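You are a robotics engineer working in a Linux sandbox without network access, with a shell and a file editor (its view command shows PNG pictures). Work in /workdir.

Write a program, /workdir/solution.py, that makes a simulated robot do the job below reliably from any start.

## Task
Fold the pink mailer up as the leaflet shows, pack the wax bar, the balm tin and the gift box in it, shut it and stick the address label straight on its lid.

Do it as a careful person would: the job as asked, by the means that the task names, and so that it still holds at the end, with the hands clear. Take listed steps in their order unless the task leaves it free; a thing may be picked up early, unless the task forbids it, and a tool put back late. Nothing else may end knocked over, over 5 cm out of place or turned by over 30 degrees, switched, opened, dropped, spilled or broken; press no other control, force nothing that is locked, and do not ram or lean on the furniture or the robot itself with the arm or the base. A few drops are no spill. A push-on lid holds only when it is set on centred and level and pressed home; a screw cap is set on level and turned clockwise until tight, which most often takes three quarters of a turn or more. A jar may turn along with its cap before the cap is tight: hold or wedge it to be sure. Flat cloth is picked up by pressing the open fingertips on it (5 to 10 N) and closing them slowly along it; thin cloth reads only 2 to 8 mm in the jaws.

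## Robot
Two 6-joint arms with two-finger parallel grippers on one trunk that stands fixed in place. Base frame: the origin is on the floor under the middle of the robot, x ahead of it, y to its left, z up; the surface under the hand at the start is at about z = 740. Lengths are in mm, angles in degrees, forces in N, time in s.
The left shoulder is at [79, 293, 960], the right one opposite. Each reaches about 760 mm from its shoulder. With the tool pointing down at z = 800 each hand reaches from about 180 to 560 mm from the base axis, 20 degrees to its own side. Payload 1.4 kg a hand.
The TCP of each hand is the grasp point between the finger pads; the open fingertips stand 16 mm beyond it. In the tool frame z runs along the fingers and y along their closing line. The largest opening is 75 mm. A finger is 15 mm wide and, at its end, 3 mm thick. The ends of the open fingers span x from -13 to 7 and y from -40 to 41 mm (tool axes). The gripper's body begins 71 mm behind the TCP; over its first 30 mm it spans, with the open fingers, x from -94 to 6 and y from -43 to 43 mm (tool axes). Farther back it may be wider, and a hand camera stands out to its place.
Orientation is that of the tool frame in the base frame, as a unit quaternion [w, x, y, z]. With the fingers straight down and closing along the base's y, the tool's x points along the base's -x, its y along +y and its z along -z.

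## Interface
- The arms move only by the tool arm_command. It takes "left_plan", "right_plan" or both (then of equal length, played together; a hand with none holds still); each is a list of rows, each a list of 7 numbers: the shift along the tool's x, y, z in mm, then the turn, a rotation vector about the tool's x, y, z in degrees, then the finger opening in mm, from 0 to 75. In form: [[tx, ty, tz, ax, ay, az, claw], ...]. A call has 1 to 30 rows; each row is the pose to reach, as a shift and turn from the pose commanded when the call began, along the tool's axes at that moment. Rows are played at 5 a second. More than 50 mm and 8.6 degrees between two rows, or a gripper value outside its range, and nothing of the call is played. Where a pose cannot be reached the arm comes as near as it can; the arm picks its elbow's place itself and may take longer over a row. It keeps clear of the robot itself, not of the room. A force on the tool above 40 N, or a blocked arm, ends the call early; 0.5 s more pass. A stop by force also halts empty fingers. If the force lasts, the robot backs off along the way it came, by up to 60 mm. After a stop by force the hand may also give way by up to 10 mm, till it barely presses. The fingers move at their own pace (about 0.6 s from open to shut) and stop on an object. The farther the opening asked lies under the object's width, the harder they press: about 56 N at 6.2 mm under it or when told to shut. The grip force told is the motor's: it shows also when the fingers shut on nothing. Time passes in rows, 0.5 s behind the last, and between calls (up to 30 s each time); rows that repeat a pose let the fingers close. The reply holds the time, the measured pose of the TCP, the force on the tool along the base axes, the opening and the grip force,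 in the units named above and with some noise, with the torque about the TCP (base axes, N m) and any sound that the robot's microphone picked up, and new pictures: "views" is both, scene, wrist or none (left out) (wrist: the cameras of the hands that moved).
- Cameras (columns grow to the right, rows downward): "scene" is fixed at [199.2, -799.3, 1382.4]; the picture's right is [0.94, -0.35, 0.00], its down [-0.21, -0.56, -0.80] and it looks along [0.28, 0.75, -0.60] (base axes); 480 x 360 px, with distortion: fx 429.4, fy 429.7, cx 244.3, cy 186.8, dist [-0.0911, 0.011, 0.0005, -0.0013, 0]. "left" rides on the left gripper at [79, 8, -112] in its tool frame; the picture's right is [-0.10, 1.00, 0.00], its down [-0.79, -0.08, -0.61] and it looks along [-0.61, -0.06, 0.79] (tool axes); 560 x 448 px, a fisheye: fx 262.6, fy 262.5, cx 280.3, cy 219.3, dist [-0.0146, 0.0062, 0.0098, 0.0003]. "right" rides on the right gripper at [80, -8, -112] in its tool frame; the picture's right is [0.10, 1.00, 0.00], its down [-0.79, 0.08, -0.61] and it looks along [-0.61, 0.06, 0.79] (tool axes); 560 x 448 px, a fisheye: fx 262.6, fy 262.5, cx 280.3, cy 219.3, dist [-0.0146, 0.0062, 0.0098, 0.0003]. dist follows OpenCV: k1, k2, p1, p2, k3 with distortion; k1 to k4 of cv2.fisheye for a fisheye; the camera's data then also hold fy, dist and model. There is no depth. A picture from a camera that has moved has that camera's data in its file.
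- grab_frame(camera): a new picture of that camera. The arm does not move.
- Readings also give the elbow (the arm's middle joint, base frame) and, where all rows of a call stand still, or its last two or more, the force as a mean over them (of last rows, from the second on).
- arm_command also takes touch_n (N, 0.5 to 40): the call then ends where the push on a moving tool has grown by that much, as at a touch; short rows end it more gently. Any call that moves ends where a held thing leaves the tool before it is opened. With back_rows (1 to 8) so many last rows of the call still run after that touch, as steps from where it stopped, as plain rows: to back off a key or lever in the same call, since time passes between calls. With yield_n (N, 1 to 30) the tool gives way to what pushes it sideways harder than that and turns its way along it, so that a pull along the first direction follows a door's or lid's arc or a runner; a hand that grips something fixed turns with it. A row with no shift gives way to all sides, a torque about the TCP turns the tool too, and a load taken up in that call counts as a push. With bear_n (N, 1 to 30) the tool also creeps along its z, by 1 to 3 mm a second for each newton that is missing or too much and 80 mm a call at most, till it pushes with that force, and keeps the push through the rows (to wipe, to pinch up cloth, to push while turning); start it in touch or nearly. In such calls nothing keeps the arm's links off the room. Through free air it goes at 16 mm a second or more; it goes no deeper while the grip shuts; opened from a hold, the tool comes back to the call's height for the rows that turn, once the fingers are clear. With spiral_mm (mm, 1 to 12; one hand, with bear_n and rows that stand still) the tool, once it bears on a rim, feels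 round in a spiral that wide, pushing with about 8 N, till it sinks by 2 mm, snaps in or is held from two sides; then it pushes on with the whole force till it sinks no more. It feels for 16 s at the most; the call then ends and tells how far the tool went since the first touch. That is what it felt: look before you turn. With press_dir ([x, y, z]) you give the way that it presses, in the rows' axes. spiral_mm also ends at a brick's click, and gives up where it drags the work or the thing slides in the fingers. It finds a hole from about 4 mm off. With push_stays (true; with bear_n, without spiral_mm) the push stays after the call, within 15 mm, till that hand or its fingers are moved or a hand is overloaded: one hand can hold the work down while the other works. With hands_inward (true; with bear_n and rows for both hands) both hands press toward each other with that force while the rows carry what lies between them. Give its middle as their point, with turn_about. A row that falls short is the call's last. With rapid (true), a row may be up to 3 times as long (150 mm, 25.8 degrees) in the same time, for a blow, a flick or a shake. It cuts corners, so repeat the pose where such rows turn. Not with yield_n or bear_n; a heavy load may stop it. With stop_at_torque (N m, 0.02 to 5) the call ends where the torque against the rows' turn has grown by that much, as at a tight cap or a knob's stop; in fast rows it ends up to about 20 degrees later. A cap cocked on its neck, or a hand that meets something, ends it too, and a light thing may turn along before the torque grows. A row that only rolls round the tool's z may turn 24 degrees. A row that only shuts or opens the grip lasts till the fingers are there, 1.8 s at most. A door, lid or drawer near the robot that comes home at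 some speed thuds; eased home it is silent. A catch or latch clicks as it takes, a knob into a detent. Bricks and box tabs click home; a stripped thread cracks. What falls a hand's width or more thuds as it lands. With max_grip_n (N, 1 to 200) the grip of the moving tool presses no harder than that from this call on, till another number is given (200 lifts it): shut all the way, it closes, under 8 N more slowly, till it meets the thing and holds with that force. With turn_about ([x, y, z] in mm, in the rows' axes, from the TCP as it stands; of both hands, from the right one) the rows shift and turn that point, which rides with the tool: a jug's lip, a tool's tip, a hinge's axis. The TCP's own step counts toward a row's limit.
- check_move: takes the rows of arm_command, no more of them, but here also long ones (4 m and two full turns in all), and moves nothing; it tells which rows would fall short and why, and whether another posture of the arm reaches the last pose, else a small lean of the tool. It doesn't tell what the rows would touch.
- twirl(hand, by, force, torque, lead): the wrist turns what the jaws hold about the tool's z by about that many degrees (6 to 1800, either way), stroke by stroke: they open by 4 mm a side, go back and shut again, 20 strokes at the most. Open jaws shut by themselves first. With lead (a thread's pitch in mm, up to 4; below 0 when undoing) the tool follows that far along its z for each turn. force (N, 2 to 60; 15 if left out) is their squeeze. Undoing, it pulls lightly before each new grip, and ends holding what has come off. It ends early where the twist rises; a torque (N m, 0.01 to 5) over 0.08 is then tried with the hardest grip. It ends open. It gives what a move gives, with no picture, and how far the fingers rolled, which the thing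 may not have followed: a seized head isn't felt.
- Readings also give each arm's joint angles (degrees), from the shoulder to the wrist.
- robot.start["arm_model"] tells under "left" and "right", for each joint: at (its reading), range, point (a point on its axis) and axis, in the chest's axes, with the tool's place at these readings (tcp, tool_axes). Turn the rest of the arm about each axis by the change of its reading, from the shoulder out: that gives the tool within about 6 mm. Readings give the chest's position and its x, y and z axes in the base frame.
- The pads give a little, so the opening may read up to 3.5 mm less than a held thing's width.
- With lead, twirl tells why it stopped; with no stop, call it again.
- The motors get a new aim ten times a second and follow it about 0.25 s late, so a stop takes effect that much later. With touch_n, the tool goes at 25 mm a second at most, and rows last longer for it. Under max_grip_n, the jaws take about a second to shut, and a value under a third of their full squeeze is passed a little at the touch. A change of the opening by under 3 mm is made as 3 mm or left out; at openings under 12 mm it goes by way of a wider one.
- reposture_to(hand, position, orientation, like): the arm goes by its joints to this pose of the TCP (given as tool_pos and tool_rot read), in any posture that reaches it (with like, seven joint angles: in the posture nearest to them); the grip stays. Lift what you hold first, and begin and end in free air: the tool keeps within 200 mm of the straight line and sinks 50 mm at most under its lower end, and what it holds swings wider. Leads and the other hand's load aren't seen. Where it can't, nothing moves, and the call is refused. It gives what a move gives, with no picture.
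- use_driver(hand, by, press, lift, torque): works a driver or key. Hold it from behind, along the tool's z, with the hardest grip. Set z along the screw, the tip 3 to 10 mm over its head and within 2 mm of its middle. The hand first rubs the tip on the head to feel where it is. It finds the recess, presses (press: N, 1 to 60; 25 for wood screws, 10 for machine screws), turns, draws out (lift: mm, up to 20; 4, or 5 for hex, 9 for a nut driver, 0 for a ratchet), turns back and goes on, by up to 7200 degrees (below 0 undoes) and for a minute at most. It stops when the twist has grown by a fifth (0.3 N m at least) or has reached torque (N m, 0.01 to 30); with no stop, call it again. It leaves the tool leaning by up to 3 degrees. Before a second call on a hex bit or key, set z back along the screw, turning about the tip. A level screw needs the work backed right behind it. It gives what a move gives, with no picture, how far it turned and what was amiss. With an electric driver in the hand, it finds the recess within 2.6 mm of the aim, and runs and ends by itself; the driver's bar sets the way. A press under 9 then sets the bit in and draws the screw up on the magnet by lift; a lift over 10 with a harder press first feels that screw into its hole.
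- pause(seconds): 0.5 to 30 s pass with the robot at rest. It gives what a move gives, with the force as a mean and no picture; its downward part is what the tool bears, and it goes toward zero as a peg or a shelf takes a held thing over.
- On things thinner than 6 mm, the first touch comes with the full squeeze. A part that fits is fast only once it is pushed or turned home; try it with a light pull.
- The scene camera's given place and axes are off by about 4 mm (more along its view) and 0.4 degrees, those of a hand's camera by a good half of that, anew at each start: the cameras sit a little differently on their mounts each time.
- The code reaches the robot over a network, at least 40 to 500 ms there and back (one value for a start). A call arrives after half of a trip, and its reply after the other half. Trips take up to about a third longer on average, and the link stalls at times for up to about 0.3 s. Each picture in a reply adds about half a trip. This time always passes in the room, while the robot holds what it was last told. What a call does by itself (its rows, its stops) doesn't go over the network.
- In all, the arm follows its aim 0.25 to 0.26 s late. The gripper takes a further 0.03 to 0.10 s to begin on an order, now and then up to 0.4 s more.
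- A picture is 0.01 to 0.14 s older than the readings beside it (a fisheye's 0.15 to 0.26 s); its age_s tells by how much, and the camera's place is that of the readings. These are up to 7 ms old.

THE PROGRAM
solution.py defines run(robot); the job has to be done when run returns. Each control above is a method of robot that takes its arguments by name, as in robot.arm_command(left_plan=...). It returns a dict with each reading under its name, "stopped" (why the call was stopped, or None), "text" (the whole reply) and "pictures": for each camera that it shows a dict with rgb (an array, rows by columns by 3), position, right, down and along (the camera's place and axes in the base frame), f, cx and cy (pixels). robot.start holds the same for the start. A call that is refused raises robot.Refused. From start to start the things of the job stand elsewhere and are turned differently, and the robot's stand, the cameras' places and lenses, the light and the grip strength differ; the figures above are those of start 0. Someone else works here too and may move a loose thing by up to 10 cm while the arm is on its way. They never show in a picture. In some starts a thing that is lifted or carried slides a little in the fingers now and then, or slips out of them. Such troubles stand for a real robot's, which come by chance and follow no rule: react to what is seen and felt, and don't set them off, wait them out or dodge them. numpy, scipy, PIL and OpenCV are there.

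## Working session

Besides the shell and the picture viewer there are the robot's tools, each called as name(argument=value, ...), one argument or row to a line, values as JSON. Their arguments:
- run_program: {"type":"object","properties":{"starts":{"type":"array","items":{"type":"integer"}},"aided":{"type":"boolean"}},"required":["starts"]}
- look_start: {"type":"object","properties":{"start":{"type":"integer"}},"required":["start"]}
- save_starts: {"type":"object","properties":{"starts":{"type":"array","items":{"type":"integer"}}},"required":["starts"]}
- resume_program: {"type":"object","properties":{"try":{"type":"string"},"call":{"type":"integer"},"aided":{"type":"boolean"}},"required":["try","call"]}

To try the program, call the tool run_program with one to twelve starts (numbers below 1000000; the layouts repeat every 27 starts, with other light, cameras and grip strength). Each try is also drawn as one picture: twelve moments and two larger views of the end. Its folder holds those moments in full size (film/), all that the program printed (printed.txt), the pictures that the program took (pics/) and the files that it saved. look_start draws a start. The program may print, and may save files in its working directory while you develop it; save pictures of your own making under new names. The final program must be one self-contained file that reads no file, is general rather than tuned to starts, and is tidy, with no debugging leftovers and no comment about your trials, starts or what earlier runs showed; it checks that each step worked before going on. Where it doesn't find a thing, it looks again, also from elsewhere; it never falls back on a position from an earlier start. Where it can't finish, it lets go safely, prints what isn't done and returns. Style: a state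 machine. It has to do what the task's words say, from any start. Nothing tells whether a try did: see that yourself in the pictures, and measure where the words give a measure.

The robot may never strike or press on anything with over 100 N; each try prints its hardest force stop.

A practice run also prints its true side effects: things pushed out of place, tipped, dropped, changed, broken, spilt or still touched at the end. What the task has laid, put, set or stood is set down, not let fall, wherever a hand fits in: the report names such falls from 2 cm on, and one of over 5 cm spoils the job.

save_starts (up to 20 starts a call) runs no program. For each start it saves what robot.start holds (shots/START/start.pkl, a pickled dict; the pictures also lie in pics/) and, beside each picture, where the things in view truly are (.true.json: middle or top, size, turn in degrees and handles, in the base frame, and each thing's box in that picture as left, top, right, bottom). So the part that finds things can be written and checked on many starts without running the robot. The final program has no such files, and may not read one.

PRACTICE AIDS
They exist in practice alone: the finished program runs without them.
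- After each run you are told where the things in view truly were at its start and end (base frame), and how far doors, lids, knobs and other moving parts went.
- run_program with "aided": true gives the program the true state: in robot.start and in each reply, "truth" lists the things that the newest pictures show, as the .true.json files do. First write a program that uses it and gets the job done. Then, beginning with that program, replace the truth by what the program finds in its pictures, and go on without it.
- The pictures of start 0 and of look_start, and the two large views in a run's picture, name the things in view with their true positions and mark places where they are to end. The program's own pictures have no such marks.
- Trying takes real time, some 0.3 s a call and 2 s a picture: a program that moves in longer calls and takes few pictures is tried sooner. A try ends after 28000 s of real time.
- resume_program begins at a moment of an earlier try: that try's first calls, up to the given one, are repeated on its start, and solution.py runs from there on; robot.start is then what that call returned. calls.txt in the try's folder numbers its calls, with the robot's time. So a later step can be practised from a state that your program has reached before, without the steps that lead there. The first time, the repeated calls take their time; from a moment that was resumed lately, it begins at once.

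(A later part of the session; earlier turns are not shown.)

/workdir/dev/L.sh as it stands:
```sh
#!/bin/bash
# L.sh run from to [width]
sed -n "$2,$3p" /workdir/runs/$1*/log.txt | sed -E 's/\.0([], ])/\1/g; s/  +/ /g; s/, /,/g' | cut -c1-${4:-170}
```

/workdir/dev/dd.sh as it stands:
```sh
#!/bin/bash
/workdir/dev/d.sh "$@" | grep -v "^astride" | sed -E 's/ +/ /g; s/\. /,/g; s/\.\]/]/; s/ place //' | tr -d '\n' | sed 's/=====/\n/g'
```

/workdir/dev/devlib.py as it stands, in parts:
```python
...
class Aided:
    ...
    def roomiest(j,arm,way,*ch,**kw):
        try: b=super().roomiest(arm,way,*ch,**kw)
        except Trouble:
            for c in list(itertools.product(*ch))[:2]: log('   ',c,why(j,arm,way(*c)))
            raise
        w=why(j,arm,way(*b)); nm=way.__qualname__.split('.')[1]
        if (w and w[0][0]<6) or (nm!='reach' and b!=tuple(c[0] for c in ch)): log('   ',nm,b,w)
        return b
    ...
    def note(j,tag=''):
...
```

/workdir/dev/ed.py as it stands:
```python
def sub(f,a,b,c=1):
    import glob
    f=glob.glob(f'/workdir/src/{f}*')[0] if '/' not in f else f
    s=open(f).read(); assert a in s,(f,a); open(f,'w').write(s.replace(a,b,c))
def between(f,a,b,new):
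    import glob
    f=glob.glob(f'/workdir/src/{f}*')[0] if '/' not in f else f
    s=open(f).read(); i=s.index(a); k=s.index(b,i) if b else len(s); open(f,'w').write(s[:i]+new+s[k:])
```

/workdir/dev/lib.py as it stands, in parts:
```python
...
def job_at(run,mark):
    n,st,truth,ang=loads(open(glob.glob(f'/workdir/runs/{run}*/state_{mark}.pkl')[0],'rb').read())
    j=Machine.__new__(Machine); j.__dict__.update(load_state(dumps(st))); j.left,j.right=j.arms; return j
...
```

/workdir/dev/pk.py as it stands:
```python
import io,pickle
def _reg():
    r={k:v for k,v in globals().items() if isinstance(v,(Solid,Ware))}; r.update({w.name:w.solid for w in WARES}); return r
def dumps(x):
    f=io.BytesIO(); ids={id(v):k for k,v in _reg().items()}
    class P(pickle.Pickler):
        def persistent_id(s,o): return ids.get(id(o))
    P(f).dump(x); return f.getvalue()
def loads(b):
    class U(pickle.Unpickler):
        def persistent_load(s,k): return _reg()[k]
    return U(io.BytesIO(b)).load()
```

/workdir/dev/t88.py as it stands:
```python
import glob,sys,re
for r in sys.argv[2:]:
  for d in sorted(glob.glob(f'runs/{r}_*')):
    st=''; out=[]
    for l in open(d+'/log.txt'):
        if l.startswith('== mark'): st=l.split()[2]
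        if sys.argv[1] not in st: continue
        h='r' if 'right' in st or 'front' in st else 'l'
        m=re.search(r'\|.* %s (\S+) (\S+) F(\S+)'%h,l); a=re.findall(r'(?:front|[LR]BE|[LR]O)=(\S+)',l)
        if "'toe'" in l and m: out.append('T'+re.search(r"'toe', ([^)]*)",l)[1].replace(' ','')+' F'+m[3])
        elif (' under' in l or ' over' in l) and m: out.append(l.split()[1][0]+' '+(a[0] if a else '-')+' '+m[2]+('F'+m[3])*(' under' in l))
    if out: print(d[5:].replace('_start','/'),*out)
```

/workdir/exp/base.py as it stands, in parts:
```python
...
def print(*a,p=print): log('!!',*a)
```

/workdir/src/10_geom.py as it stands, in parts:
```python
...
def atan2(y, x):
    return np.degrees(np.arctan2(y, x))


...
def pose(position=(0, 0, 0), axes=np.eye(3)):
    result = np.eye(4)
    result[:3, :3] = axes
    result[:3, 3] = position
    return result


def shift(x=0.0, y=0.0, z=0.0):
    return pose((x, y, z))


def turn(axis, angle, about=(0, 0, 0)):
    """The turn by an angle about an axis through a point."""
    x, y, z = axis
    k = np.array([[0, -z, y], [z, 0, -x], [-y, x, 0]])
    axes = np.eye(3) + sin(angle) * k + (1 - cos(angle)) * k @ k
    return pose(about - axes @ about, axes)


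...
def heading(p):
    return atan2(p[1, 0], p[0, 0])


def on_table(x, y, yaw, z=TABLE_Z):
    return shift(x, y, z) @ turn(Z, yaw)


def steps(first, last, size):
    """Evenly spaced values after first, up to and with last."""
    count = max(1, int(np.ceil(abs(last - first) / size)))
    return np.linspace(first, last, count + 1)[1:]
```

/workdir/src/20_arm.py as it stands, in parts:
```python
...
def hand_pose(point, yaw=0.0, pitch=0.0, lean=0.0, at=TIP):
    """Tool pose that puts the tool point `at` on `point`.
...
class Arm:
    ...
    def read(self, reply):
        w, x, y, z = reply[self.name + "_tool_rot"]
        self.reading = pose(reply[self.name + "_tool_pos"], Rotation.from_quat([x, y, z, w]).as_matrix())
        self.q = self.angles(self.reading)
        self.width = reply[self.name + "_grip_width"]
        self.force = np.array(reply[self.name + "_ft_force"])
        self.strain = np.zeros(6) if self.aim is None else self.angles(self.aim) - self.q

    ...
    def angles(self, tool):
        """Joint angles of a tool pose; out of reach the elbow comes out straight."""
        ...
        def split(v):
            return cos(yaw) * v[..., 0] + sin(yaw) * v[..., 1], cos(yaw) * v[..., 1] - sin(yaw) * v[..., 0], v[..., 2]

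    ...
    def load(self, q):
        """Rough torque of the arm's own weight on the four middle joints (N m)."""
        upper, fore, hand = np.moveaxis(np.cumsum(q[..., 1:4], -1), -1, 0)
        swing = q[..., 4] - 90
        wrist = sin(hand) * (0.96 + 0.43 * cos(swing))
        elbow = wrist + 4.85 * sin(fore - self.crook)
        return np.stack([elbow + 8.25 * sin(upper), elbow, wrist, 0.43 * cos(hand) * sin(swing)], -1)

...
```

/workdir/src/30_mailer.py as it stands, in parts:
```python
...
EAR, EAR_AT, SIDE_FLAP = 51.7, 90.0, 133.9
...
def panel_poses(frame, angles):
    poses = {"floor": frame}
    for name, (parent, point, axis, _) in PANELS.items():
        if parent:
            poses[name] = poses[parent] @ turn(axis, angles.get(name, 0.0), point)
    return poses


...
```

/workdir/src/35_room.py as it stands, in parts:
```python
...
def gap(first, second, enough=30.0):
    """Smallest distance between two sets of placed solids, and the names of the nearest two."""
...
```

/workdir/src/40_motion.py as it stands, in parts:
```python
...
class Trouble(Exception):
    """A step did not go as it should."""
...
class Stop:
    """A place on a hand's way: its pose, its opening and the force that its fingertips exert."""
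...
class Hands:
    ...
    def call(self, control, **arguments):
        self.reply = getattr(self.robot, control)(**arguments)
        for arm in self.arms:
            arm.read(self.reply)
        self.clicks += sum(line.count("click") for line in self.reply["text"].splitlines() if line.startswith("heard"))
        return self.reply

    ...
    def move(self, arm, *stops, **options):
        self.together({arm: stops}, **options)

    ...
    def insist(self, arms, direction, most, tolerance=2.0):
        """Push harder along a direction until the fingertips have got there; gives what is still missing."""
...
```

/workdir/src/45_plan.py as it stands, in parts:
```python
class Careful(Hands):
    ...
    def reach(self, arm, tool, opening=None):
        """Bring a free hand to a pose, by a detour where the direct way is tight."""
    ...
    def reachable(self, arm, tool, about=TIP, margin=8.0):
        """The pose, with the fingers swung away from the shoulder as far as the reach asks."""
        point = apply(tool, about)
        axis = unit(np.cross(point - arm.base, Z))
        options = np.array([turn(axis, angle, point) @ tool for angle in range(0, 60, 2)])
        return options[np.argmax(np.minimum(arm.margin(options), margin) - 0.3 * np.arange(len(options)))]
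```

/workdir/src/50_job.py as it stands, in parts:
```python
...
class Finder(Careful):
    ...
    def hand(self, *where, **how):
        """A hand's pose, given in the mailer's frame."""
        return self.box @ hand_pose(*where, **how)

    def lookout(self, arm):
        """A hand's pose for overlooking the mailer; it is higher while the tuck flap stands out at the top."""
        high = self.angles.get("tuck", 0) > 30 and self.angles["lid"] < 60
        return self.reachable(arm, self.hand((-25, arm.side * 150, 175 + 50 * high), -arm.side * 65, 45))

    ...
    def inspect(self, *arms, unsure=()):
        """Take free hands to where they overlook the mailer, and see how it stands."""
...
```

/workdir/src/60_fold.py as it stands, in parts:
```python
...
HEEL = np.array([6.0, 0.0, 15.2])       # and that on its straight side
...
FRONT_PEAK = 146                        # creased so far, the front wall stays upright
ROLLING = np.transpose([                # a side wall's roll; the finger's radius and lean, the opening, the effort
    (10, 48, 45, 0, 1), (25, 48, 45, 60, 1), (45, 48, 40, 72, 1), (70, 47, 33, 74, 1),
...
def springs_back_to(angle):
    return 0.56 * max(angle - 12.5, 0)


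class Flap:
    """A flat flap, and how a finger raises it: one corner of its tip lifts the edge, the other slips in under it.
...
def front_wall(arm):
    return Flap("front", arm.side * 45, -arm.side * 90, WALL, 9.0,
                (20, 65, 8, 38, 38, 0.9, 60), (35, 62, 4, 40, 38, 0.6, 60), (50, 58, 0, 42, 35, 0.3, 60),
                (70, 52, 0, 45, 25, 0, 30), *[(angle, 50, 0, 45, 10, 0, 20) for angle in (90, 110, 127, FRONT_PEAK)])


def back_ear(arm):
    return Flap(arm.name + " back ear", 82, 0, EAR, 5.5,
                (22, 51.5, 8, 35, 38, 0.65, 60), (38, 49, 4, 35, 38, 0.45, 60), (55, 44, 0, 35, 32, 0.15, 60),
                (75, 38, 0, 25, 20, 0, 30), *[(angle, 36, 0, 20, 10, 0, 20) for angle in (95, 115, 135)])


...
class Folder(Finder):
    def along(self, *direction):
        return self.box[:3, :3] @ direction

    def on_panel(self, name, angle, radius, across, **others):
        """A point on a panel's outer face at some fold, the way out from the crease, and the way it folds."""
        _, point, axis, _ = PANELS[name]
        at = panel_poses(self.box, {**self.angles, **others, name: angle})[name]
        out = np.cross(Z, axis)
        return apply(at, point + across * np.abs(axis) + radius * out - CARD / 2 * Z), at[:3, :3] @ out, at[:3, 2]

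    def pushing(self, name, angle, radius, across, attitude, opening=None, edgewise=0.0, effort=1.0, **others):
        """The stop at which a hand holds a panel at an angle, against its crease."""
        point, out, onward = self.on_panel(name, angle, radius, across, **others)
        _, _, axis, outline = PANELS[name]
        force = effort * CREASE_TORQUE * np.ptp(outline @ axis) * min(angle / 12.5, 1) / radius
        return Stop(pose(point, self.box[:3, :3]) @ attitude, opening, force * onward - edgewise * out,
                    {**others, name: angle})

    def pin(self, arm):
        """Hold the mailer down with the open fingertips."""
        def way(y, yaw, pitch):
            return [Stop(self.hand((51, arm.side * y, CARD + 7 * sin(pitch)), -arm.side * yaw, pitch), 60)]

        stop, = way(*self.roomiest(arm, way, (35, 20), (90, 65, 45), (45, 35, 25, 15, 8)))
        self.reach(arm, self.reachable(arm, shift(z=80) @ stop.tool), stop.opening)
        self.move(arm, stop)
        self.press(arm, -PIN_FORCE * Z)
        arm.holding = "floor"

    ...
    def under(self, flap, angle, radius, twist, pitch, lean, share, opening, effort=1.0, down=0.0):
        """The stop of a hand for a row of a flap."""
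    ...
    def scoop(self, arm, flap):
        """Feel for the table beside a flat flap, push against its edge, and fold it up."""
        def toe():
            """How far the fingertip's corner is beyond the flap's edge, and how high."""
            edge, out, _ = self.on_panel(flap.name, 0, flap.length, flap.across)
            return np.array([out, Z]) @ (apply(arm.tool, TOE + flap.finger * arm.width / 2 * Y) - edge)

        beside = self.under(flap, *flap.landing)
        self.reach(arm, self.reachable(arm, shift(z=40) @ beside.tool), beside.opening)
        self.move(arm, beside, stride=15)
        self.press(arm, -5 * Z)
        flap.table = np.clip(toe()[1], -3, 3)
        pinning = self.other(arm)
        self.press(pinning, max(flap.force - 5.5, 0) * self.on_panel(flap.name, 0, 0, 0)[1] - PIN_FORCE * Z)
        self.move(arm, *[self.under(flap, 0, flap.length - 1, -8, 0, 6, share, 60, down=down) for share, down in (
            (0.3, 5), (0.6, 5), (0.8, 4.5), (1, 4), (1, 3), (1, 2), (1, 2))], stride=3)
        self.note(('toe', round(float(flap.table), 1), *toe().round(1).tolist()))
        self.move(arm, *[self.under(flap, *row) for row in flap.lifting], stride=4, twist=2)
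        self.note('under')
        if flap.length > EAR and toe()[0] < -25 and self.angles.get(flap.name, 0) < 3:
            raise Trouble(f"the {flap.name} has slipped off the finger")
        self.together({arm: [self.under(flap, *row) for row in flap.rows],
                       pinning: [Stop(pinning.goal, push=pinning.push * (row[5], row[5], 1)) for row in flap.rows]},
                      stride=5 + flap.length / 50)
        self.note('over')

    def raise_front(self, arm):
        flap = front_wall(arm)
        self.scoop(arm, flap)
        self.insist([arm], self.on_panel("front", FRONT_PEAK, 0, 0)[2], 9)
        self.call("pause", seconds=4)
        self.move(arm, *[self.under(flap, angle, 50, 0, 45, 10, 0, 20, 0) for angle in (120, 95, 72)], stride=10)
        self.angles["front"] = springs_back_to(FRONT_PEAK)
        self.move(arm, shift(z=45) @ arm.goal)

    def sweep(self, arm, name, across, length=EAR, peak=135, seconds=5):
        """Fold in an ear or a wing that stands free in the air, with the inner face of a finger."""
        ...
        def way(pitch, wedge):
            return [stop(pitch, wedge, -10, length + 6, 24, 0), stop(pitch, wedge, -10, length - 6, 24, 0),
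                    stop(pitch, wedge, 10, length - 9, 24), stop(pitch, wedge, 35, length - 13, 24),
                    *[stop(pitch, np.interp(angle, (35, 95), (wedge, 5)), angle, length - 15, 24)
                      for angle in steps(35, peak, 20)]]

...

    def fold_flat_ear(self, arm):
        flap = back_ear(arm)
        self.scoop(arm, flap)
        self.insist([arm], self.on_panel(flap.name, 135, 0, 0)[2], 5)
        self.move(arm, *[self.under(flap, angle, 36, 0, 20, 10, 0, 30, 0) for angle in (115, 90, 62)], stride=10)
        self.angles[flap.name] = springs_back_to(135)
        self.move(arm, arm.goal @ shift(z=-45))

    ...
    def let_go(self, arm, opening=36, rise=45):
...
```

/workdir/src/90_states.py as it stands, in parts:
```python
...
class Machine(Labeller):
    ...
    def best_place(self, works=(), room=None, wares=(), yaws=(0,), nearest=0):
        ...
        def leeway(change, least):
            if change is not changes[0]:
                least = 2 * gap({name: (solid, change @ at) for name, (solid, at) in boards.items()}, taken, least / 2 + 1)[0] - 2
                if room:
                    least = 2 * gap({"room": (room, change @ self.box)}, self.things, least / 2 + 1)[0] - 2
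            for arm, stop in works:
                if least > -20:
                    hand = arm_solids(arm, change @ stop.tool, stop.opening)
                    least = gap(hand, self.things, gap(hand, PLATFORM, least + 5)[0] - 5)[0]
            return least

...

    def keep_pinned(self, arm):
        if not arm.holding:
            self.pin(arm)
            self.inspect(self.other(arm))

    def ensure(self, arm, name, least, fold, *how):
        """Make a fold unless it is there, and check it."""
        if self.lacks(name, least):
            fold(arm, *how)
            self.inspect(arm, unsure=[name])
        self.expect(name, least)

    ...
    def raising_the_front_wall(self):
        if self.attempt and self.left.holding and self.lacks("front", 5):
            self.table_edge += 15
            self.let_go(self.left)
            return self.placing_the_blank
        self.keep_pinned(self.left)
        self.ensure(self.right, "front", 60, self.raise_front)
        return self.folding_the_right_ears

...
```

```bash
cd /workdir && sed -n 1,209p src/20_arm.py | grep -n "def \|push" ; python3 dev/t88.py front 125 121 120
```

```text
8:def hand_pose(point, yaw=0.0, pitch=0.0, lean=0.0, at=TIP):
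32:    def __init__(self, name, start):
52:        self.push = np.zeros(3)          # the force that the fingertips are to exert
61:    def read(self, reply):
69:    def chain(self, q):
88:    def twists(self, q, point=(0, 0, 0)):
94:    def angles(self, tool):
100:        def split(v):
118:    def load(self, q):
126:    def friction(self, q):
132:    def learn_friction(self, moved):
139:    def levers(self, q):
143:    def compliance(self):
148:    def offsets(self, q):
159:    def true_pose(self, q, sense=0.0):
162:    def motor_angles(self, tool):
169:    def margin(self, tool):
176:    def slack(self):
180:    def tool(self):
186:    def goal(self):
191:    def true_mount(self):
194:    def rest_at(self, tool):
196:        self.wanted, self.sense, self.push = self.motor_angles(tool), np.zeros(6), np.zeros(3)
199:    def aims(self, q, pushes):
201:        q, pushes = np.vstack([self.wanted, q]), np.vstack([self.push, pushes])
202:        loaded = q + np.einsum("nji,ni->nj", self.levers(q), pushes) * (1 + self.FLEX) / self.STIFFNESS
207:        self.wanted, self.push = q[-1], pushes[-1]
125/116 T0.6,2.2,-0.2 F(-10,0,-1) u 12.8 (4,-3,-1)F(-8,1,-1) o 142.8 (-2,-1,9)
125/133 T0.7,0.5,0.4 F(-8,-1,-1) u 7.3 (1,-5,-2)F(-8,0,-1) o 139.6 (3,1,10)
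125/138 T0.5,0.0,0.6 F(-8,-1,-1) u 11.8 (6,-5,0)F(-9,-3,3) o 141.6 (-1,1,8)
125/150 T0.2,0.3,0.0 F(-9,-1,-2) u 12.5 (5,-5,0)F(-7,-1,-2) o 141.4 (0,0,9)
125/154 T-0.3,-0.9,0.3 F(-7,0,-1) u 8.1 (5,-8,-2)F(-7,1,-3) o 140.3 (2,0,9)
125/20 T-0.3,-0.8,0.4 F(-9,0,-1) u 13.4 (8,-6,-1)F(-7,0,-4) o 140.1 (-2,0,7)
125/21 T1.0,3.2,-0.2 F(-8,0,-1) u - (67,-3,52)F(0,0,-1) T0.9,2.9,-0.2 F(-10,0,-3) u - (72,-6,58)F(-1,1,-1) T1.3,-0.5,0.2 F(-12,-1,-1) u 38.8 (30,-7,20)F(-7,-1,-2)
125/23 T0.3,0.2,0.4 F(-9,0,-2) u 12.3 (6,-6,-1)F(-7,0,-2) o 141.0 (1,0,8)
125/24 T0.5,1.0,0.5 F(-8,-2,-1) u 6.9 (1,-6,-1)F(-12,-4,6) o 84.7 (-29,-6,-12) T0.3,-40.7,6.1 F(-5,0,-3) u 63.2 (40,3,30)F(-3,-1,0) o 143.6 (0,0,10)
125/26 T0.4,1.0,-0.3 F(-9,0,-3) u 10.7 (2,-3,-1)F(-8,0,-2) o 141.6 (-1,0,9)
121/17 T0.8,1.4,0.1 F(-9,-1,-1) u 9.0 (1,-4,-2)F(-8,0,-3) o 140.9 (4,0,11)
121/19 T0.2,-0.6,1.0 F(-8,-1,-2) u 6.9 (2,-7,0)F(-9,-2,1) o 139.5 (5,2,10)
121/27 T-0.2,0.9,1.4 F(-9,0,-1) u 12.2 (3,-4,0)F(-8,1,-3) o 141.1 (0,0,9)
121/28 T0.6,0.1,1.0 F(-10,-1,-2) u 8.2 (2,-5,-1)F(-8,1,-3) o 140.8 (3,2,11)
121/29 T0.0,-1.5,0.7 F(-9,-2,0) u 11.9 (1,-12,-4)F(-9,-2,0) o 142.8 (-3,1,7)
121/30 T-0.1,0.5,0.3 F(-9,0,-1) u 12.4 (7,-6,0)F(-7,0,-3) o 140.8 (-2,1,8)
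121/31 T-0.1,2.8,0.4 F(-10,0,0) u 15.1 (8,-6,3)F(-8,0,-3) o 141.2 (1,-2,10)
121/32 T0.7,1.8,0.6 F(-9,0,-1) u 11.0 (3,-3,0)F(-8,0,-3) o 141.5 (5,2,12)
121/34 T0.7,1.5,-0.1 F(-9,0,-2) u 8.9 (1,-4,0)F(-9,-1,-2) o 141.0 (6,1,13)
121/36 T0.6,1.5,-0.1 F(-9,0,-1) u 9.6 (8,-9,-1)F(-7,0,-2) o 140.1 (3,2,10)
120/10 T1.2,3.2,-1.0 F(-9,0,-1) u 11.4 (1,-3,-1)F(-8,-1,-2) o 141.8 (5,0,10)
120/12 T0.9,2.6,0.2 F(-9,0,-1) u 9.6 (1,-4,-1)F(-7,0,-4) o 141.8 (5,0,9)
120/13 T0.2,0.3,0.0 F(-9,-1,-2) u 7.1 (1,-4,-1)F(-9,-1,0) o 139.1 (3,2,9)
120/16 T-0.4,0.1,1.1 F(-9,-2,-1) u 7.8 (2,-7,-1)F(-9,0,-1) o 137.6 (6,2,11)
120/17 T0.7,1.1,0.0 F(-9,0,-1) u 9.2 (1,-5,-2)F(-8,1,-2) o 139.6 (4,0,10)
120/18 T0.7,1.0,0.4 F(-9,-1,-2) u 12.3 (3,-4,0)F(-7,0,-3) o 140.4 (6,1,11)
120/19 T0.2,-0.3,0.8 F(-8,1,0) u 6.9 (1,-6,0)F(-10,-2,1) o 138.5 (4,1,8)
120/8 T0.2,1.1,-0.1 F(-9,-2,-1) u 10.1 (3,-5,-2)F(-11,-2,4) o 140.9 (1,0,8)
```

```bash
cd /workdir && sed -n 20,25p src/37_track.py; sed -n 170,186p src/37_track.py; sed -n 139,147p src/20_arm.py; sed -n 194,209p src/20_arm.py; n=$(grep -n "mark raising_the_front_wall" runs/125_start21/log.txt | head -1 | cut -d: -f1); dev/L.sh 125_start21 $((n-4)) $((n+14)) 200;  n=$(grep -n "mark raising_the_front_wall" runs/125_start24/log.txt | head -1 | cut -d: -f1); dev/L.sh 125_start24 $((n-3)) $((n+10)) 200
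```

```text
def resting_angles(name):
    """The angles at which a fold may be found."""
    most = {"front": 89, "back": 89, "outer": 77, "tuck": 141}.get(name.split()[-1], 109)
    return np.arange(-48 if name == "lid" else 0, most, 4)


    def fit(self, unsure):
        self.slide(*((24, 12, 6, 3) if self.share() < 0.85 else (6, 3)))
        for name in self.expected:
            if name in unsure:
                self.swing(name, resting_angles(name))
        self.slide(3)
        for reach in (8, 5):
            self.refine(reach)
        for name in self.expected:
            angle = self.angles[name]
            if name in unsure:
                self.swing(name, np.r_[angle, resting_angles(name)])
            elif abs(angle) > 3:
                self.swing(name, angle + np.r_[0, -12:13:6])
        for reach in (5, 3, 2.5):
            self.refine(reach)
        return self
    def levers(self, q):
        """Torque on each joint (N m) for each newton on the fingertips."""
        return self.twists(q, self.contact)[..., :3]

    def compliance(self):
        """How far (mm) the fingertips give for each newton."""
        levers = self.levers(self.q)
        return np.radians(1000) * levers.T @ (levers * ((1 + self.FLEX) / self.STIFFNESS)[:, None])

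    def rest_at(self, tool):
        """Aim at a pose with no lead and no force."""
        self.wanted, self.sense, self.push = self.motor_angles(tool), np.zeros(6), np.zeros(3)
        self.aim = self.chain(self.wanted)[0]

    def aims(self, q, pushes):
        """Motor aims for a run of wanted angles and forces; each joint is led by its friction."""
        q, pushes = np.vstack([self.wanted, q]), np.vstack([self.push, pushes])
        loaded = q + np.einsum("nji,ni->nj", self.levers(q), pushes) * (1 + self.FLEX) / self.STIFFNESS
        senses = []
        for change in np.diff(loaded, axis=0):
            self.sense = np.clip(self.sense + change / 0.1, -1, 1)
            senses.append(self.sense)
        self.wanted, self.push = q[-1], pushes[-1]
        lead = self.friction(q[1:]) * (self.drag * senses + self.sag) + self.PLAY * senses
        return self.chain(loaded[1:] + lead)[0]
[61] ('steer',[3.6,1.1,-6.5],[-2.7,-0.2,-7.5]) [410,-119,742] 4 0 | l (72,139,4) (8,-2,-1) F(0,-1,0) w0 r (-48,-115,5) (-4,4,0) F(2,1,3) w0
[61] dragged |
[67] seen (409,-118,4) [-0.6 0.2 -0.1] sh0.99 
 place [ 410. -114. 0. 8. 8.]
== mark raising_the_front_wall 67 t 124.0
[73] seen (410,-117,4) [ 0.4 0.8 -0.2] sh1.00 
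[78] ('toe',1,3.2,-0.2) [410,-119,741] 4 0 | l (46,33,1) (-3,-2,-7) F(5,-2,23) w60 r (-96,-55,2) (-4,1,-2) F(-8,0,-1) w60
[80] under [413,-119,741] 6 0 | r (-27,-49,75) (67,-3,52) F(0,0,-1) w60

!! Trouble while raising the front wall: the front has slipped off the finger.
[87] seen (414,-118,6) [ 1.4 -0. -0.1] sh1.00 
== mark raising_the_front_wall+ 87 t 169.8
== mark placing_the_blank+ 89 t 176.2
[92] seen (414,-119,6) [ 1.2 -0.3 0. ] sh1.00 
 place [ 420. -146. 0. 9. 2.]
[96] ('steer',[2.3,-2.9,-7],[-1.1,-3.5,-7]) [418,-142,741] 1 0 | l (21,104,3) (2,-7,-2) F(-3,5,6) w0 r (-13,-171,5) (-1,-4,0) F(2,3,6) w0
[97] ('steer',[2,-2.2,-6.3],[-1,-3.1,-6.9]) | l (21,105,4) (3,-7,-1) F(-3,1,4) w0 r (-13,-172,5) (-1,-5,0) F(2,1,6) w0
[98] ('steer',[1.7,-1.6,-5.7],[-1,-2.6,-6.8]) | l (21,104,4) (3,-8,-1) F(0,-3,2) w0 r (-13,-171,5) (-1,-4,0) F(2,-1,5) w0
[99] ('steer',[1.4,-1,-5.1],[-1,-2.2,-6.8]) | l (21,103,4) (3,-8,-1) F(2,-3,2) w0 r (-13,-171,5) (-2,-4,0) F(0,-1,6) w0
== mark placing_the_blank 50 t 89.8
[54] seen (388,-11,-7) [-0.1 0.5 -0.1] sh0.99 
 place [410. -2. 0. 9. 18.]
== mark raising_the_front_wall 54 t 98.9
[59] seen (389,-10,-7) [ 0.7 1.9 -0.2] sh0.99 
[64] ('toe',0.5,1,0.5) [388,-10,741] -7 0 | l (50,33,4) (0,-1,-4) F(6,1,24) w59 r (-93,-59,3) (-1,-4,0) F(-8,-2,-1) w61
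[66] under [389,-11,741] -6 0 front=6.9 | r (-94,-52,21) (1,-6,-1) F(-12,-4,6) w61
[67] over [399,-12,741] -1 0 front=84.7 | l (56,35,8) (6,2,0) F(2,-4,16) w59 r (-34,-56,17) (-29,-6,-12) F(-6,-1,3) w21
[74] seen (401,-13,0) [1.6 0.7 0.2] sh1.00 front=45/45

!! Trouble while raising the front wall: the front stands at 45 degrees.
[77] seen (401,-12,0) [ 1.5 1. -0.2] sh1.00 
== mark raising_the_front_wall+ 77 t 154.4
[82] ('toe',0.3,-40.7,6.1) [400,-12,741] 0 0 front=59.1 | l (47,34,3) (5,3,-5) F(7,0,24) w59 r (-53,-48,13) (39,7,10) F(-5,0,-3) w60
```

```bash
cd /workdir && cp -r src bak/src_125 && grep -n "def gap" -A22 src/35_room.py | head -40; grep -n "def paper" -A6 src/38_wares.py; grep -n "def fit_outline" -A32 src/38_wares.py; cat dev/d.sh; cat exp/base.py; cat exp/dryfull.py
```

```text
34:def gap(first, second, enough=30.0):
35-    """Smallest distance between two sets of placed solids, and the names of the nearest two."""
36-    best, names = (enough, None, None), list(second)
37-    middles = np.reshape([apply(at, solid.middle) for solid, at in second.values()], (-1, 3))
38-    radii = [solid.radius for solid, _ in second.values()]
39-    for name, (a, at_a) in first.items():
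40-        back = inverse(at_a)
41-        for i in np.flatnonzero(a.depth(apply(back, middles)) - radii < best[0]):
42-            b, b_in_a = second[names[i]][0], back @ second[names[i]][1]
43-            distance = min(a.depth(apply(b_in_a, b.points)).min(), b.depth(apply(inverse(b_in_a), a.points)).min())
44-            if distance < best[0]:
45-                best = (distance, name, names[i])
46-    return best
47-
48-
49-def _finger(side, *sections):
50-    return Solid([(x, side * y, z) for z, far, thick in sections for x in (far, 7) for y in (0, thick)], 4.0)
51-
52-
53-FINGER_ENDS = {side: _finger(side, (15.5, -6, 2.6), (-13, -30, 7.6)) for side in SIDES}
54-FINGER_ROOTS = {side: _finger(side, (-13, -30, 7.6), (-41, -60, 19.5), (-53, -75, 24.6), (-68, -75, 24.6))
55-                for side in SIDES}
56-HAND_BODY = {
57:def paper(view):
58-    """How much each pixel looks like white paper, with the print filled in."""
59-    low, high = view.rgb.min(-1), view.rgb.max(-1)
60-    return filled(ramp(low, 90, 170) * ramp(low / (high + 1), 0.66, 0.86), 7)
61-
62-
63-def find_ware(sights, ware):
102:def fit_outline(sights, colour, corners, at, spread):
103-    """Fit the outline of a convex thing to where its colour ends; spread tells how far its pose may be off.
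104-
105-    Gives the pose, and the share of the outline that was found.
106-    """
107-    fields, six = [colour(sight.view) for sight in sights], np.zeros(6)
108-
109-    def outline(sight, field, reach):
110-        view, now = sight.view, at @ nudge(six)
111-        ahead = apply(inverse(pointing(view.pose[:3, 3], now[:3, 3] - view.pose[:3, 3])) @ now, corners)
112-        hull = corners[ConvexHull(ahead[:, :2] / ahead[:, 2:], qhull_options="QJ").vertices]
113-        rows = [(a + (b - a) * part, unit(b - a)) for a, b in zip(hull, np.roll(hull, 1, 0))
114-                for part in np.linspace(0, 1, 3 + int(np.linalg.norm(b - a) / 4))[1:-1]]
115-        local, along = np.moveaxis(rows, 1, 0)
116-        points = apply(now, local)
117-        pixels, normals = edge_normals(view, points, along @ now[:3, :3].T, unit(points - apply(now, corners.mean(0))))
118-        offset, clarity = strongest(fall(sample(field, across(pixels, normals, reach))))
119-        free = np.linalg.norm(points - view.pose[:3, 3], axis=1) < sample(sight.free, pixels, 0)
120-        return view, local, pixels + normals * offset[:, None], normals * (free & (clarity > 0.35))[:, None]
121-
122-    def misses(six):
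123-        return np.hstack([((view.project(apply(at @ nudge(six), local)) - pixels) * normals).sum(1)
124-                          for view, local, pixels, normals in found])
125-
126-    for reach in (24, 12, 6, 3):
127-        found = [outline(sight, field, reach) for sight, field in zip(sights, fields)]
128-        six = settle(lambda six: misses(six) / 2, six, 0, np.add(spread, 0.01), 0.4 + reach / 8)[0]
129-    seen = np.hstack([normals.any(1) for *_, normals in found])
130-    return at @ nudge(six), np.mean(seen & (np.abs(misses(six)) < 2.5))
#!/bin/bash
cd /workdir; python3 dev/dry.py exp/dryfull.py "$@" 2>&1 | cut -c1-140 | grep -v "^gripped\|^down\|^over\|nix/store\|~~\|\^^\|\[\]$"
class Job(Aided,Machine):
    TRIES=3
    def reached(j,state):
        j.state=state and state.__name__; mark(j,str(j.state)+(str(len(j.packed)) if j.state=='packing' else ''))
    def tracked(j,fit):
        r=j.robot; seen={}; fresh=set(); an=dict(fit.angles); e=''
        for p in r.pics[-len(fit.sights):]:
            seen.update({k:t for n,t in p['truth'].items() for k in [NAMES.get(n[12:])] if k in p['fresh']}); fresh|=set(p['fresh'])
        an.update({k:r.ang[k] for k in fresh})
        if len(seen)>2:
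            B=true_box(seen,an)
            if not hasattr(j,'gauge'): j.gauge=j.box@inverse(B)
            e=difference(j.gauge@B,fit.box)[[0,1,5]]
        last=_LAST.setdefault('fit',{})
        ks=[k for k in PANELS if k in an and (abs(fit.angles.get(k,0)-an[k])>4 and k not in j.locked or abs(fit.angles.get(k,0)-last.get(k,0))>4)]; last.update({k:fit.angles.get(k,0) for k in ks})
        log(f'[{r.n}] seen',I([*fit.box[:2,3],heading(fit.box)]),e,f'sh{fit.share():.2f}',' '.join(f'{short(k)}={fit.angles.get(k,0):.0f}'+(f'/{an[k]:.0f}' if k in fresh else '') for k in ks))
    def located(j,w,at,m,share):
        t=j.robot.truth.get(w.name if w else 'address label'); e=''
        if t and hasattr(j,'gauge'): e=np.r_[apply(at,(0,0,w.size[2]/2 if w else 0))-apply(j.gauge,t['centre']),wrap(heading(at)-heading(j.gauge)-t['yaw'],90)*(not(w and w.round))],t['tilt']
        log('    at',w.name[:4] if w else 'label',I(apply(inverse(j.box),at[:3,3])),m,share,*e)
def print(*a,p=print): log('!!',*a)
import os
class Job(Aided,Machine):
    TRIES=1; robot=type('R',(),dict(Refused=KeyboardInterrupt))
    def reached(j,state): mark(j,state.__name__ if state else 'end'); state and state.__name__==STOP and 1/0
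    def drag(j,t): print('   DRAG'); super().drag(t)
    def slide(j,a,t): print('   SLIDE'); super().slide(a,t)
    def track(j,unsure=()): j.observe()
    def sight(j,a): return None
    def located(*a): pass
    def finding_the_mailer(j): j.table_edge=j.box[0,3]-142; j.things["leaflet"]=STAND,j.TRUE["stand"]; return j.finding_the_other_things
    def locate(j,s,w):
        at=j.wares.setdefault(w,j.true_at(w.name)); j.things[w.name]=w.solid,at; return True
    def grip(j,arm,opening,**k):
        super().grip(arm,opening,**k)
        if k.get('max_grip_n')==20: arm.width=48
    def check_load(j,a,w): pass
def fit_outline(s,c,k,at,sp): return at,1
def experiment(j):
    global find_feeder; find_feeder=lambda s:(j.true_at('address label')@turn(Z,90),2)
    j.__dict__.update(locked=set(),wares={},packed=set(),label=None,touched=set(),B=0)
    with suppress(ZeroDivisionError): j.work()
LIM.update(hands=8,joint=4,room=4,card=0,finger=float(os.environ.get("FING",-99)))
import os; STOP=os.environ.get('STOP')
```

```bash
cd /workdir && cat > /tmp/e.py <<'EOF'
exec(open('dev/ed.py').read())
# tracker: front ears may rest bent outward
sub('37','''    return np.arange(-48 if name == "lid" else 0, most, 4)''','''    return np.arange(-48 if name == "lid" else -32 * name.endswith("front ear"), most, 4)''')
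# lookout
sub('50','''        return self.reachable(arm, self.hand((-25, arm.side * 150, 175 + 50 * high), -arm.side * 65, 45))''',
'''        middle = on_table(*self.box[:2, 3], np.clip(heading(self.box), -20, 20))
        return self.reachable(arm, middle @ hand_pose((-25, arm.side * 150, 175 + 50 * high), -arm.side * 65, 45))''')
# front wall
sub('60','''Flap("front", arm.side * 45,''','''Flap("front", arm.side * 38,''')
sub('60','''                (70, 52, 0, 45, 25, 0, 30), *[(angle, 50, 0, 45, 10, 0, 20) for angle in (90, 110, 127, FRONT_PEAK)])''',
'''                (70, 54, 0, 45, 25, 0, 30))''')
sub('60','''self.roomiest(arm, way, (35, 20), (90, 65, 45)''','''self.roomiest(arm, way, (35, 20) if self.angles.get("front", 0) > 60 else (5, 20, 35), (90, 65, 45)''')
sub('60','''        flap.table = np.clip(toe()[1], -3, 3)
''','''        if toe()[1] < -8 and not DRY:
            self.table_edge += 15
            raise Trouble("the finger finds no table beside the blank")
        flap.table = np.clip(toe()[1], -3, 3)
''')
sub('60','''toe()[0] < -25 and''','''-toe()[0] > max(25, 5 * flap.force) and''')
between('60','''        self.insist([arm], self.on_panel("front", FRONT_PEAK''','''        self.call("pause", seconds=4)''','''        effort = 1.0
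        for angle, tolerance in ((90, 6), (110, 6), (127, 8), (FRONT_PEAK, 2)):
            stop, onward = self.under(flap, angle, 50, 0, 45, 10, 0, 20, effort), self.on_panel("front", angle, 0, 0)[2]
            self.move(arm, stop, stride=6)
            self.note(('front', angle, round(effort, 1)))
            self.insist([arm], onward, 9, tolerance)
            effort *= arm.push @ onward / (stop.push @ onward)
        self.note('peak')
''')
sub('60','''        self.angles["front"] = springs_back_to(FRONT_PEAK)
''','''        self.angles.update({"front": springs_back_to(FRONT_PEAK), "left front ear": -11, "right front ear": -11})
''')
sub('60','''            return [stop(pitch, wedge, -10, length + 6, 24, 0), stop(pitch, wedge, -10, length - 6, 24, 0),''',
'''            first = min(self.angles.get(name, 0) - 6, -10)
            return [stop(pitch, wedge, first, length + 6, 24, 0), stop(pitch, wedge, first, length - 6, 24, 0),''')
sub('90','''            self.table_edge += 15
''','')
sub('90','''                least = 2 * gap({name: (solid, change @ at) for name, (solid, at) in boards.items()}, taken, least / 2 + 1)[0] - 2
''','''                moved = {name: (solid, change @ at) for name, (solid, at) in boards.items()}
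                least = 2 * gap(moved, taken, least / 2 + 1)[0] - 2
                if least < -4 and gap(moved, self.things, 0)[0] < -1:
                    return -60
''')
EOF
python3 /tmp/e.py; cat dev/ed.py; grep -n "sweep" src/*.py; sed -n '/def raise_front/,/def sweep/p' src/60_fold.py; dev/dd.sh 101 102 103 104 105 106 107
```

```text
def sub(f,a,b,c=1):
    import glob
    f=glob.glob(f'/workdir/src/{f}*')[0] if '/' not in f else f
    s=open(f).read(); assert a in s,(f,a); open(f,'w').write(s.replace(a,b,c))
def between(f,a,b,new):
    import glob
    f=glob.glob(f'/workdir/src/{f}*')[0] if '/' not in f else f
    s=open(f).read(); i=s.index(a); k=s.index(b,i) if b else len(s); open(f,'w').write(s[:i]+new+s[k:])
src/60_fold.py:188:    def sweep(self, arm, name, across, length=EAR, peak=135, seconds=5):
src/90_states.py:190:        self.ensure(arm, arm.name + " front ear", 58, self.sweep, arm.name + " front ear", -85)
    def raise_front(self, arm):
        flap = front_wall(arm)
        self.scoop(arm, flap)
        effort = 1.0
        for angle, tolerance in ((90, 6), (110, 6), (127, 8), (FRONT_PEAK, 2)):
            stop, onward = self.under(flap, angle, 50, 0, 45, 10, 0, 20, effort), self.on_panel("front", angle, 0, 0)[2]
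            self.move(arm, stop, stride=6)
            self.note(('front', angle, round(effort, 1)))
            self.insist([arm], onward, 9, tolerance)
            effort *= arm.push @ onward / (stop.push @ onward)
        self.note('peak')
        self.call("pause", seconds=4)
        self.move(arm, *[self.under(flap, angle, 50, 0, 45, 10, 0, 20, 0) for angle in (120, 95, 72)], stride=10)
        self.angles.update({"front": springs_back_to(FRONT_PEAK), "left front ear": -11, "right front ear": -11})
        self.move(arm, shift(z=45) @ arm.goal)

    def sweep(self, arm, name, across, length=EAR, peak=135, seconds=5):
multiprocessing.pool.RemoteTraceback: """Traceback (most recent call last): result = (True, func(*args, **kwds)) return list(map(*args)) File "/workdir/dev/dry.py", line 59, in one print('
',s); T=lay[s]; g=lambda n,z=740:on_table(*T[n]['centre'][:2],T[n]['yaw']+90,z)KeyError: 101"""The above exception was the direct cause of the following exception:Traceback (most recent call last): File "/workdir/dev/dry.py", line 70, in <module> with mp.get_context('fork').Pool() as p: print(''.join(p.map(one,[int(x) for x in sys.argv[2:]] or [13]))) return self._map_async(func, iterable, mapstar, chunksize).get() raise self._valueKeyError: 101
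```

```bash
cd /workdir && cat dev/layouts.py; sed -n 50,72p dev/dry.py
```

```text
exec(open('/workdir/dev/lib.py').read())
import json
LAY={}
for s in range(20):
    seen={}
    for f in glob.glob(f'/workdir/shots/{s}/pics/*.true.json'):
        d=json.load(open(f)); d=d if isinstance(d,list) else d.get('things',d)
        for t in d: seen.setdefault(t['name'],t)
    g=lambda n:on_table(*seen[n]['centre'][:2],seen[n]['yaw']+90) if n in seen else None
    LAY[s]=dict(box=g('pink mailer'),tray=g('order tray'),feeder=g('label feeder'),seen=seen)
def mark(j,n): j.note('mark '+n); loads(dumps({k:v for k,v in j.__dict__.items() if k in('things','wares')}))
def show(j,tag='',pic=None): j.note(tag)
Arm.learn_friction=lambda *a:None
LIM=dict(hands=15,joint=8,room=10,card=8,finger=3); VERB=0; DRY=1; log=lambda *a:'place' in a[0] and print(*a)
exec(open(sys.argv[1]).read())
lay=pickle.load(open('/workdir/dev/layouts.pkl','rb'))
def one(s):
    import io,contextlib; o=io.StringIO()
    with contextlib.redirect_stdout(o):
        print('=====',s); T=lay[s]; g=lambda n,z=740:on_table(*T[n]['centre'][:2],T[n]['yaw']+90,z)
        n,st,truth,ang=pickle.load(open('/workdir/runs/018_start13/state_cal.pkl','rb')); st=load_state(pickle.dumps(st))
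        j=Job.__new__(Job); j.__dict__.update(st); j.left,j.right=j.arms; j.box=g('pink mailer'); j.worst={}; j.touch={}; j.things={}; j.angles={}
        tray=g('order tray',744) if 'order tray' in T else on_table(j.box[0,3]+70,j.box[1,3]+340,0,744)
        j.TRUE={'stand':T['stand'],'wax bar':tray@turn(Z,90),'balm tin':tray@shift(-88),'gift box':tray@shift(88),'address label':g('address label',815)@turn(Z,-90)}
        for a in j.arms: a.strain*=0
        try: experiment(j); j.note('end')
        except Trouble as e: print('TROUBLE',e)
    return o.getvalue()
Aided.true_at=lambda j,n:j.TRUE[n]
import multiprocessing as mp
with mp.get_context('fork').Pool() as p: print(''.join(p.map(one,[int(x) for x in sys.argv[2:]] or [13])))
```

```bash
cd /workdir && cat > /tmp/l.py <<'EOF'
exec(open('/workdir/dev/lib.py').read())
import json
lay=pickle.load(open('dev/layouts.pkl','rb')); print(sorted(lay), list(lay[13])[-6:])
for s in range(101,108):
    seen={}
    for f in glob.glob(f'/workdir/shots/{s}/pics/*.true.json'):
        d=json.load(open(f)); d=d if isinstance(d,list) else d.get('things',d)
        for t in d: seen.setdefault(t['name'],t)
    b=seen['pink mailer']
    ref=lay[13]; seen['stand']=shift(*(np.array(b['centre'][:2])-ref['pink mailer']['centre'][:2]))@ref['stand']
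    for r in glob.glob('runs/125_*'):
        if int(r.split('start')[1])%27==s%27:
            j=job_at(r.split('/')[1],'placing_the_blank'); seen['stand']=j.things['leaflet'][1]
    lay[s%27]=seen; print(s%27,b['centre'],b['yaw']+90,seen['stand'][:2,3])
pickle.dump(lay,open('dev/layouts.pkl','wb'))
EOF
python3 /tmp/l.py 2>&1 | tail -9; STOP=raising_the_left_side dev/dd.sh 20 21 22 23 24 25 26
```

```text
[0, 1, 2, 3, 4, 5, 6, 7, 8, 9, 10, 11, 12, 13, 14, 15, 16, 17, 18, 19] ['label feeder', 'pink mailer left back ear', 'pink mailer right inner wall', 'pink mailer front wall', 'pink mailer right wall top', 'stand']
20 [387.0, 71.0, 741.0] -2.0 [716.2 -11.2]
21 [406.0, -129.0, 741.0] 22.0 [709.1 -74.3]
22 [362.0, -144.0, 741.0] 37.0 [ 725.2 -181.5]
23 [310.0, -15.0, 741.0] -8.0 [701.8 -40.9]
24 [388.0, -10.0, 741.0] -7.0 [721.2  11.9]
25 [416.0, -2.0, 741.0] -6.0 [748.6  67.8]
26 [318.0, -86.0, 741.0] 12.0 [683.8 -61. ]
multiprocessing.pool.RemoteTraceback: """Traceback (most recent call last): File "<string>", line 2258, in work File "<string>", line 4, in reachedZeroDivisionError: division by zeroDuring handling of the above exception, another exception occurred:Traceback (most recent call last): result = (True, func(*args, **kwds)) return list(map(*args)) File "/workdir/dev/dry.py", line 65, in one try: experiment(j); j.note('end') File "<string>", line 21, in experiment File "<string>", line 2260, in workNameError: name 'traceback' is not defined,Did you forget to import 'traceback'?"""The above exception was the direct cause of the following exception:Traceback (most recent call last): File "/workdir/dev/dry.py", line 70, in <module> with mp.get_context('fork').Pool() as p: print(''.join(p.map(one,[int(x) for x in sys.argv[2:]] or [13]))) return self._map_async(func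, iterable, mapstar, chunksize).get() raise self._valueNameError: name 'traceback' is not defined
```

```bash
cd /workdir && sed -i 's/^import os$/import os,traceback,sys/; s/==STOP and 1\/0/==STOP and sys.exit()/; s/suppress(ZeroDivisionError)/suppress(SystemExit)/' exp/dryfull.py && STOP=raising_the_left_side dev/dd.sh 20 21 22 23 24 25 26 | cut -c1-700
```

```text
 20[420,70,0,10,18][410,54,0,18,18] sweep (40, 50) [(9, 'knuckles', 'o plate', 8), (10, 'camera', 'platform', 0), (10, 'finger 1', 'front', 1)][420,70,0,18,18] sweep (40, 50) [(10, 'finger -1', 'front', 1), (11, 'finger 1', 'front', 8)]
 21[ 410,-106,0,-20,6] DRAG[ 410,-106,0,6,6]under joint 2 r/2/1[400,-98,0,18,18] sweep (40, 50) [(9, 'knuckles', 'o plate', 8), (10, 'finger 1', 'front', 1), (11, 'finger -1', 'front', 8)][390,-98,0,-11,18] SLIDE sweep (30, 50) [(9, 'knuckles', 'o knuckles', 8)]
 22[ 430,-106,0,-58,10] DRAG[ 430,-106,0,10,10][ 420,-114,0,18,18] sweep (40, 50) [(9, 'knuckles', 'o plate', 8), (10, 'finger 1', 'front', 1), (11, 'finger -1', 'front', 8)][ 390,-106,0,-11,18] SLIDE sweep (30, 50) [(9, 'knuckles', 'o knuckles', 8)]
 23[400,-2,0,-22,18] DRAG[400,-2,0,18,18][400,-10,0,18,18] sweep (40, 50) [(9, 'knuckles', 'o plate', 8), (10, 'finger 1', 'front', 1), (11, 'finger -1', 'front', 8)][400,-10,0,18,18] sweep (40, 50) [(10, 'finger -1', 'front', 1), (11, 'finger 1', 'front', 8)]
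 24[420,-26,0,9,18][420,-26,0,18,18] sweep (40, 50) [(9, 'camera', 'platform', 0), (9, 'knuckles', 'o plate', 8), (10, 'finger 1', 'front', 1)] reach (60, 0, 0) [(5, 'camera', 'platform', 15), (11, 'tip 1', 'right front ear', 15)]seen room 3 camera/platform/r/0[420,-26,0,18,18] sweep (40, 50) [(10, 'finger -1', 'front', 1), (11, 'finger 1', 'front', 8)]
 25[420,-10,0,18,18][420,-10,0,18,18] sweep (40, 50) [(9, 'knuckles', 'o plate', 8), (10, 'finger 1', 'front', 1), (11, 'finger -1', 'front', 8)][420,-10,0,18,18] sweep (40, 50) [(10, 'finger -1', 'front', 1), (11, 'finger 1', 'front', 8)]
 26[380,-34,0,-33,7] DRAG[380,-34,0,7,7][370,-34,0,18,18] sweep (40, 50) [(4, 'camera', 'platform', 0), (10, 'finger 1', 'front', 1), (11, 'finger -1', 'front', 8)] reach (60, 0, 0) [(4, 'camera', 'platform', 14), (11, 'tip 1', 'right front ear', 14)][370,-34,0,18,18] sweep (30, 50) [(8, 'camera', 'platform', 1), (9, 'knuckles', 'o knuckles', 8)]
```

```bash
cd /workdir && cat > /tmp/e.py <<'EOF'
exec(open('dev/ed.py').read())
sub('60','''(35, 20) if self.angles.get("front", 0) > 60 else (5, 20, 35), (90''','''places, (90''')
sub('60','''def pin(self, arm):''','''def pin(self, arm, places):''')
sub('90','''    def keep_pinned(self, arm):
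        if not arm.holding:
            self.pin(arm)''','''    def keep_pinned(self, arm, places=(35, 20)):
        if not arm.holding:
            self.pin(arm, places)''')
sub('90','''        self.keep_pinned(self.left)
        self.ensure(self.right, "front", 60, self.raise_front)
''','''        self.keep_pinned(self.left, (5, 20, 35))
        self.ensure(self.right, "front", 60, self.raise_front)
        self.let_go(self.left)
        self.inspect(self.left)
''')
s=open('src/60_fold.py').read()
i=s.index('    def sweep('); k=s.index('    def fold_flat_ear')
new='''    def fold_front_ear(self, arm):
        """Sweep in an ear that stands free in the air, with the inner face of a finger."""
        name, tilt = arm.name + " front ear", -self.angles["front"]

        def stop(pitch, wedge, angle, radius, opening=24, effort=1.0):
            attitude = turn(Y, -tilt) @ hand_pose((0, 0, 0), 0, pitch - tilt, -arm.side * wedge, HEEL + arm.side * opening / 2 * Y)
            result = self.pushing(name, angle, radius, -85, attitude, opening, 0, effort)
            result.angles = {name: max(angle, 0)}
            return result

        def way(pitch, wedge):
            first = min(self.angles.get(name, 0) - 6, -10)
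            return [stop(pitch, wedge, first, EAR + 6, 24, 0), stop(pitch, wedge, first, EAR - 6, 24, 0),
                    stop(pitch, wedge, 10, EAR - 9), stop(pitch, wedge, 35, EAR - 13),
                    *[stop(pitch, np.interp(angle, (35, 95), (wedge, 5)), angle, EAR - 15) for angle in steps(35, EAR_PEAK, 20)]]

        pitch, wedge = self.roomiest(arm, way, (20, 10, 30, 0, 40), (50, 40))
        stops = way(pitch, wedge)
        self.reach(arm, pose(self.along(0, arm.side * 15, 10)) @ stops[0].tool, 24)
        self.move(arm, *stops, stride=8)
        self.note('swept')
        self.insist([arm], self.on_panel(name, EAR_PEAK, 0, 0)[2], 5)
        self.call("pause", seconds=5)
        rest = springs_back_to(EAR_PEAK)
        self.move(arm, *[stop(pitch, 10, angle, EAR - 15, 40, 0) for angle in steps(EAR_PEAK, rest - 12, 20)], stride=12)
        self.angles[name] = rest
        self.move(arm, Stop(arm.goal @ shift(z=-50), angles={name: rest}))

'''
old=s[i:k]
s=s[:i]+new+s[k:]
s=s.replace("self.on_panel(flap.name, 135, 0, 0)","self.on_panel(flap.name, EAR_PEAK, 0, 0)").replace("springs_back_to(135)","springs_back_to(EAR_PEAK)").replace("(95, 115, 135)","(95, 115, EAR_PEAK)")
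s=s.replace("ROLLING = np.transpose","EAR_PEAK = 135\nROLLING = np.transpose")
open('src/60_fold.py','w').write(s)
sub('90','self.sweep, arm.name + " front ear", -85)','self.fold_front_ear)')
EOF
python3 /tmp/e.py; grep -n "self.ensure(" src/*.py | cut -c1-140; cat > /tmp/t.py <<'EOF'
exec(open('/workdir/dev/lib.py').read())
parent=panel_poses(pose(),{'front':75})['front']; print(atan2(parent[2,0],parent[0,0]), np.abs(parent[:3,:3]-turn(Y,75)[:3,:3]).max())
EOF
python3 /tmp/t.py; STOP=raising_the_left_side dev/dd.sh 22 26 | cut -c1-500
```

```text
src/90_states.py:185:        self.ensure(self.right, "front", 60, self.raise_front)
src/90_states.py:192:        self.ensure(arm, arm.name + " front ear", 58, self.fold_front_ear)
src/90_states.py:193:        self.ensure(arm, arm.name + " back ear", 58, self.fold_flat_ear)
src/90_states.py:206:        self.ensure(arm, arm.name + " outer", 22, self.raise_side)
src/90_states.py:363:        self.ensure(self.right, "lid", 86, self.press_lid)
-75.0 0.0

 22[ 430,-106,0,-58,10] DRAG[ 430,-106,0,10,10][ 420,-114,0,18,18][ 390,-106,0,-11,18] SLIDE fold_front_ear (30, 50) [(9, 'knuckles', 'o knuckles', 8)]
 26[380,-34,0,-33,7] DRAG[380,-34,0,7,7][370,-34,0,18,18][370,-34,0,18,18] fold_front_ear (30, 50) [(8, 'camera', 'platform', 1), (9, 'knuckles', 'o knuckles', 8)]
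```

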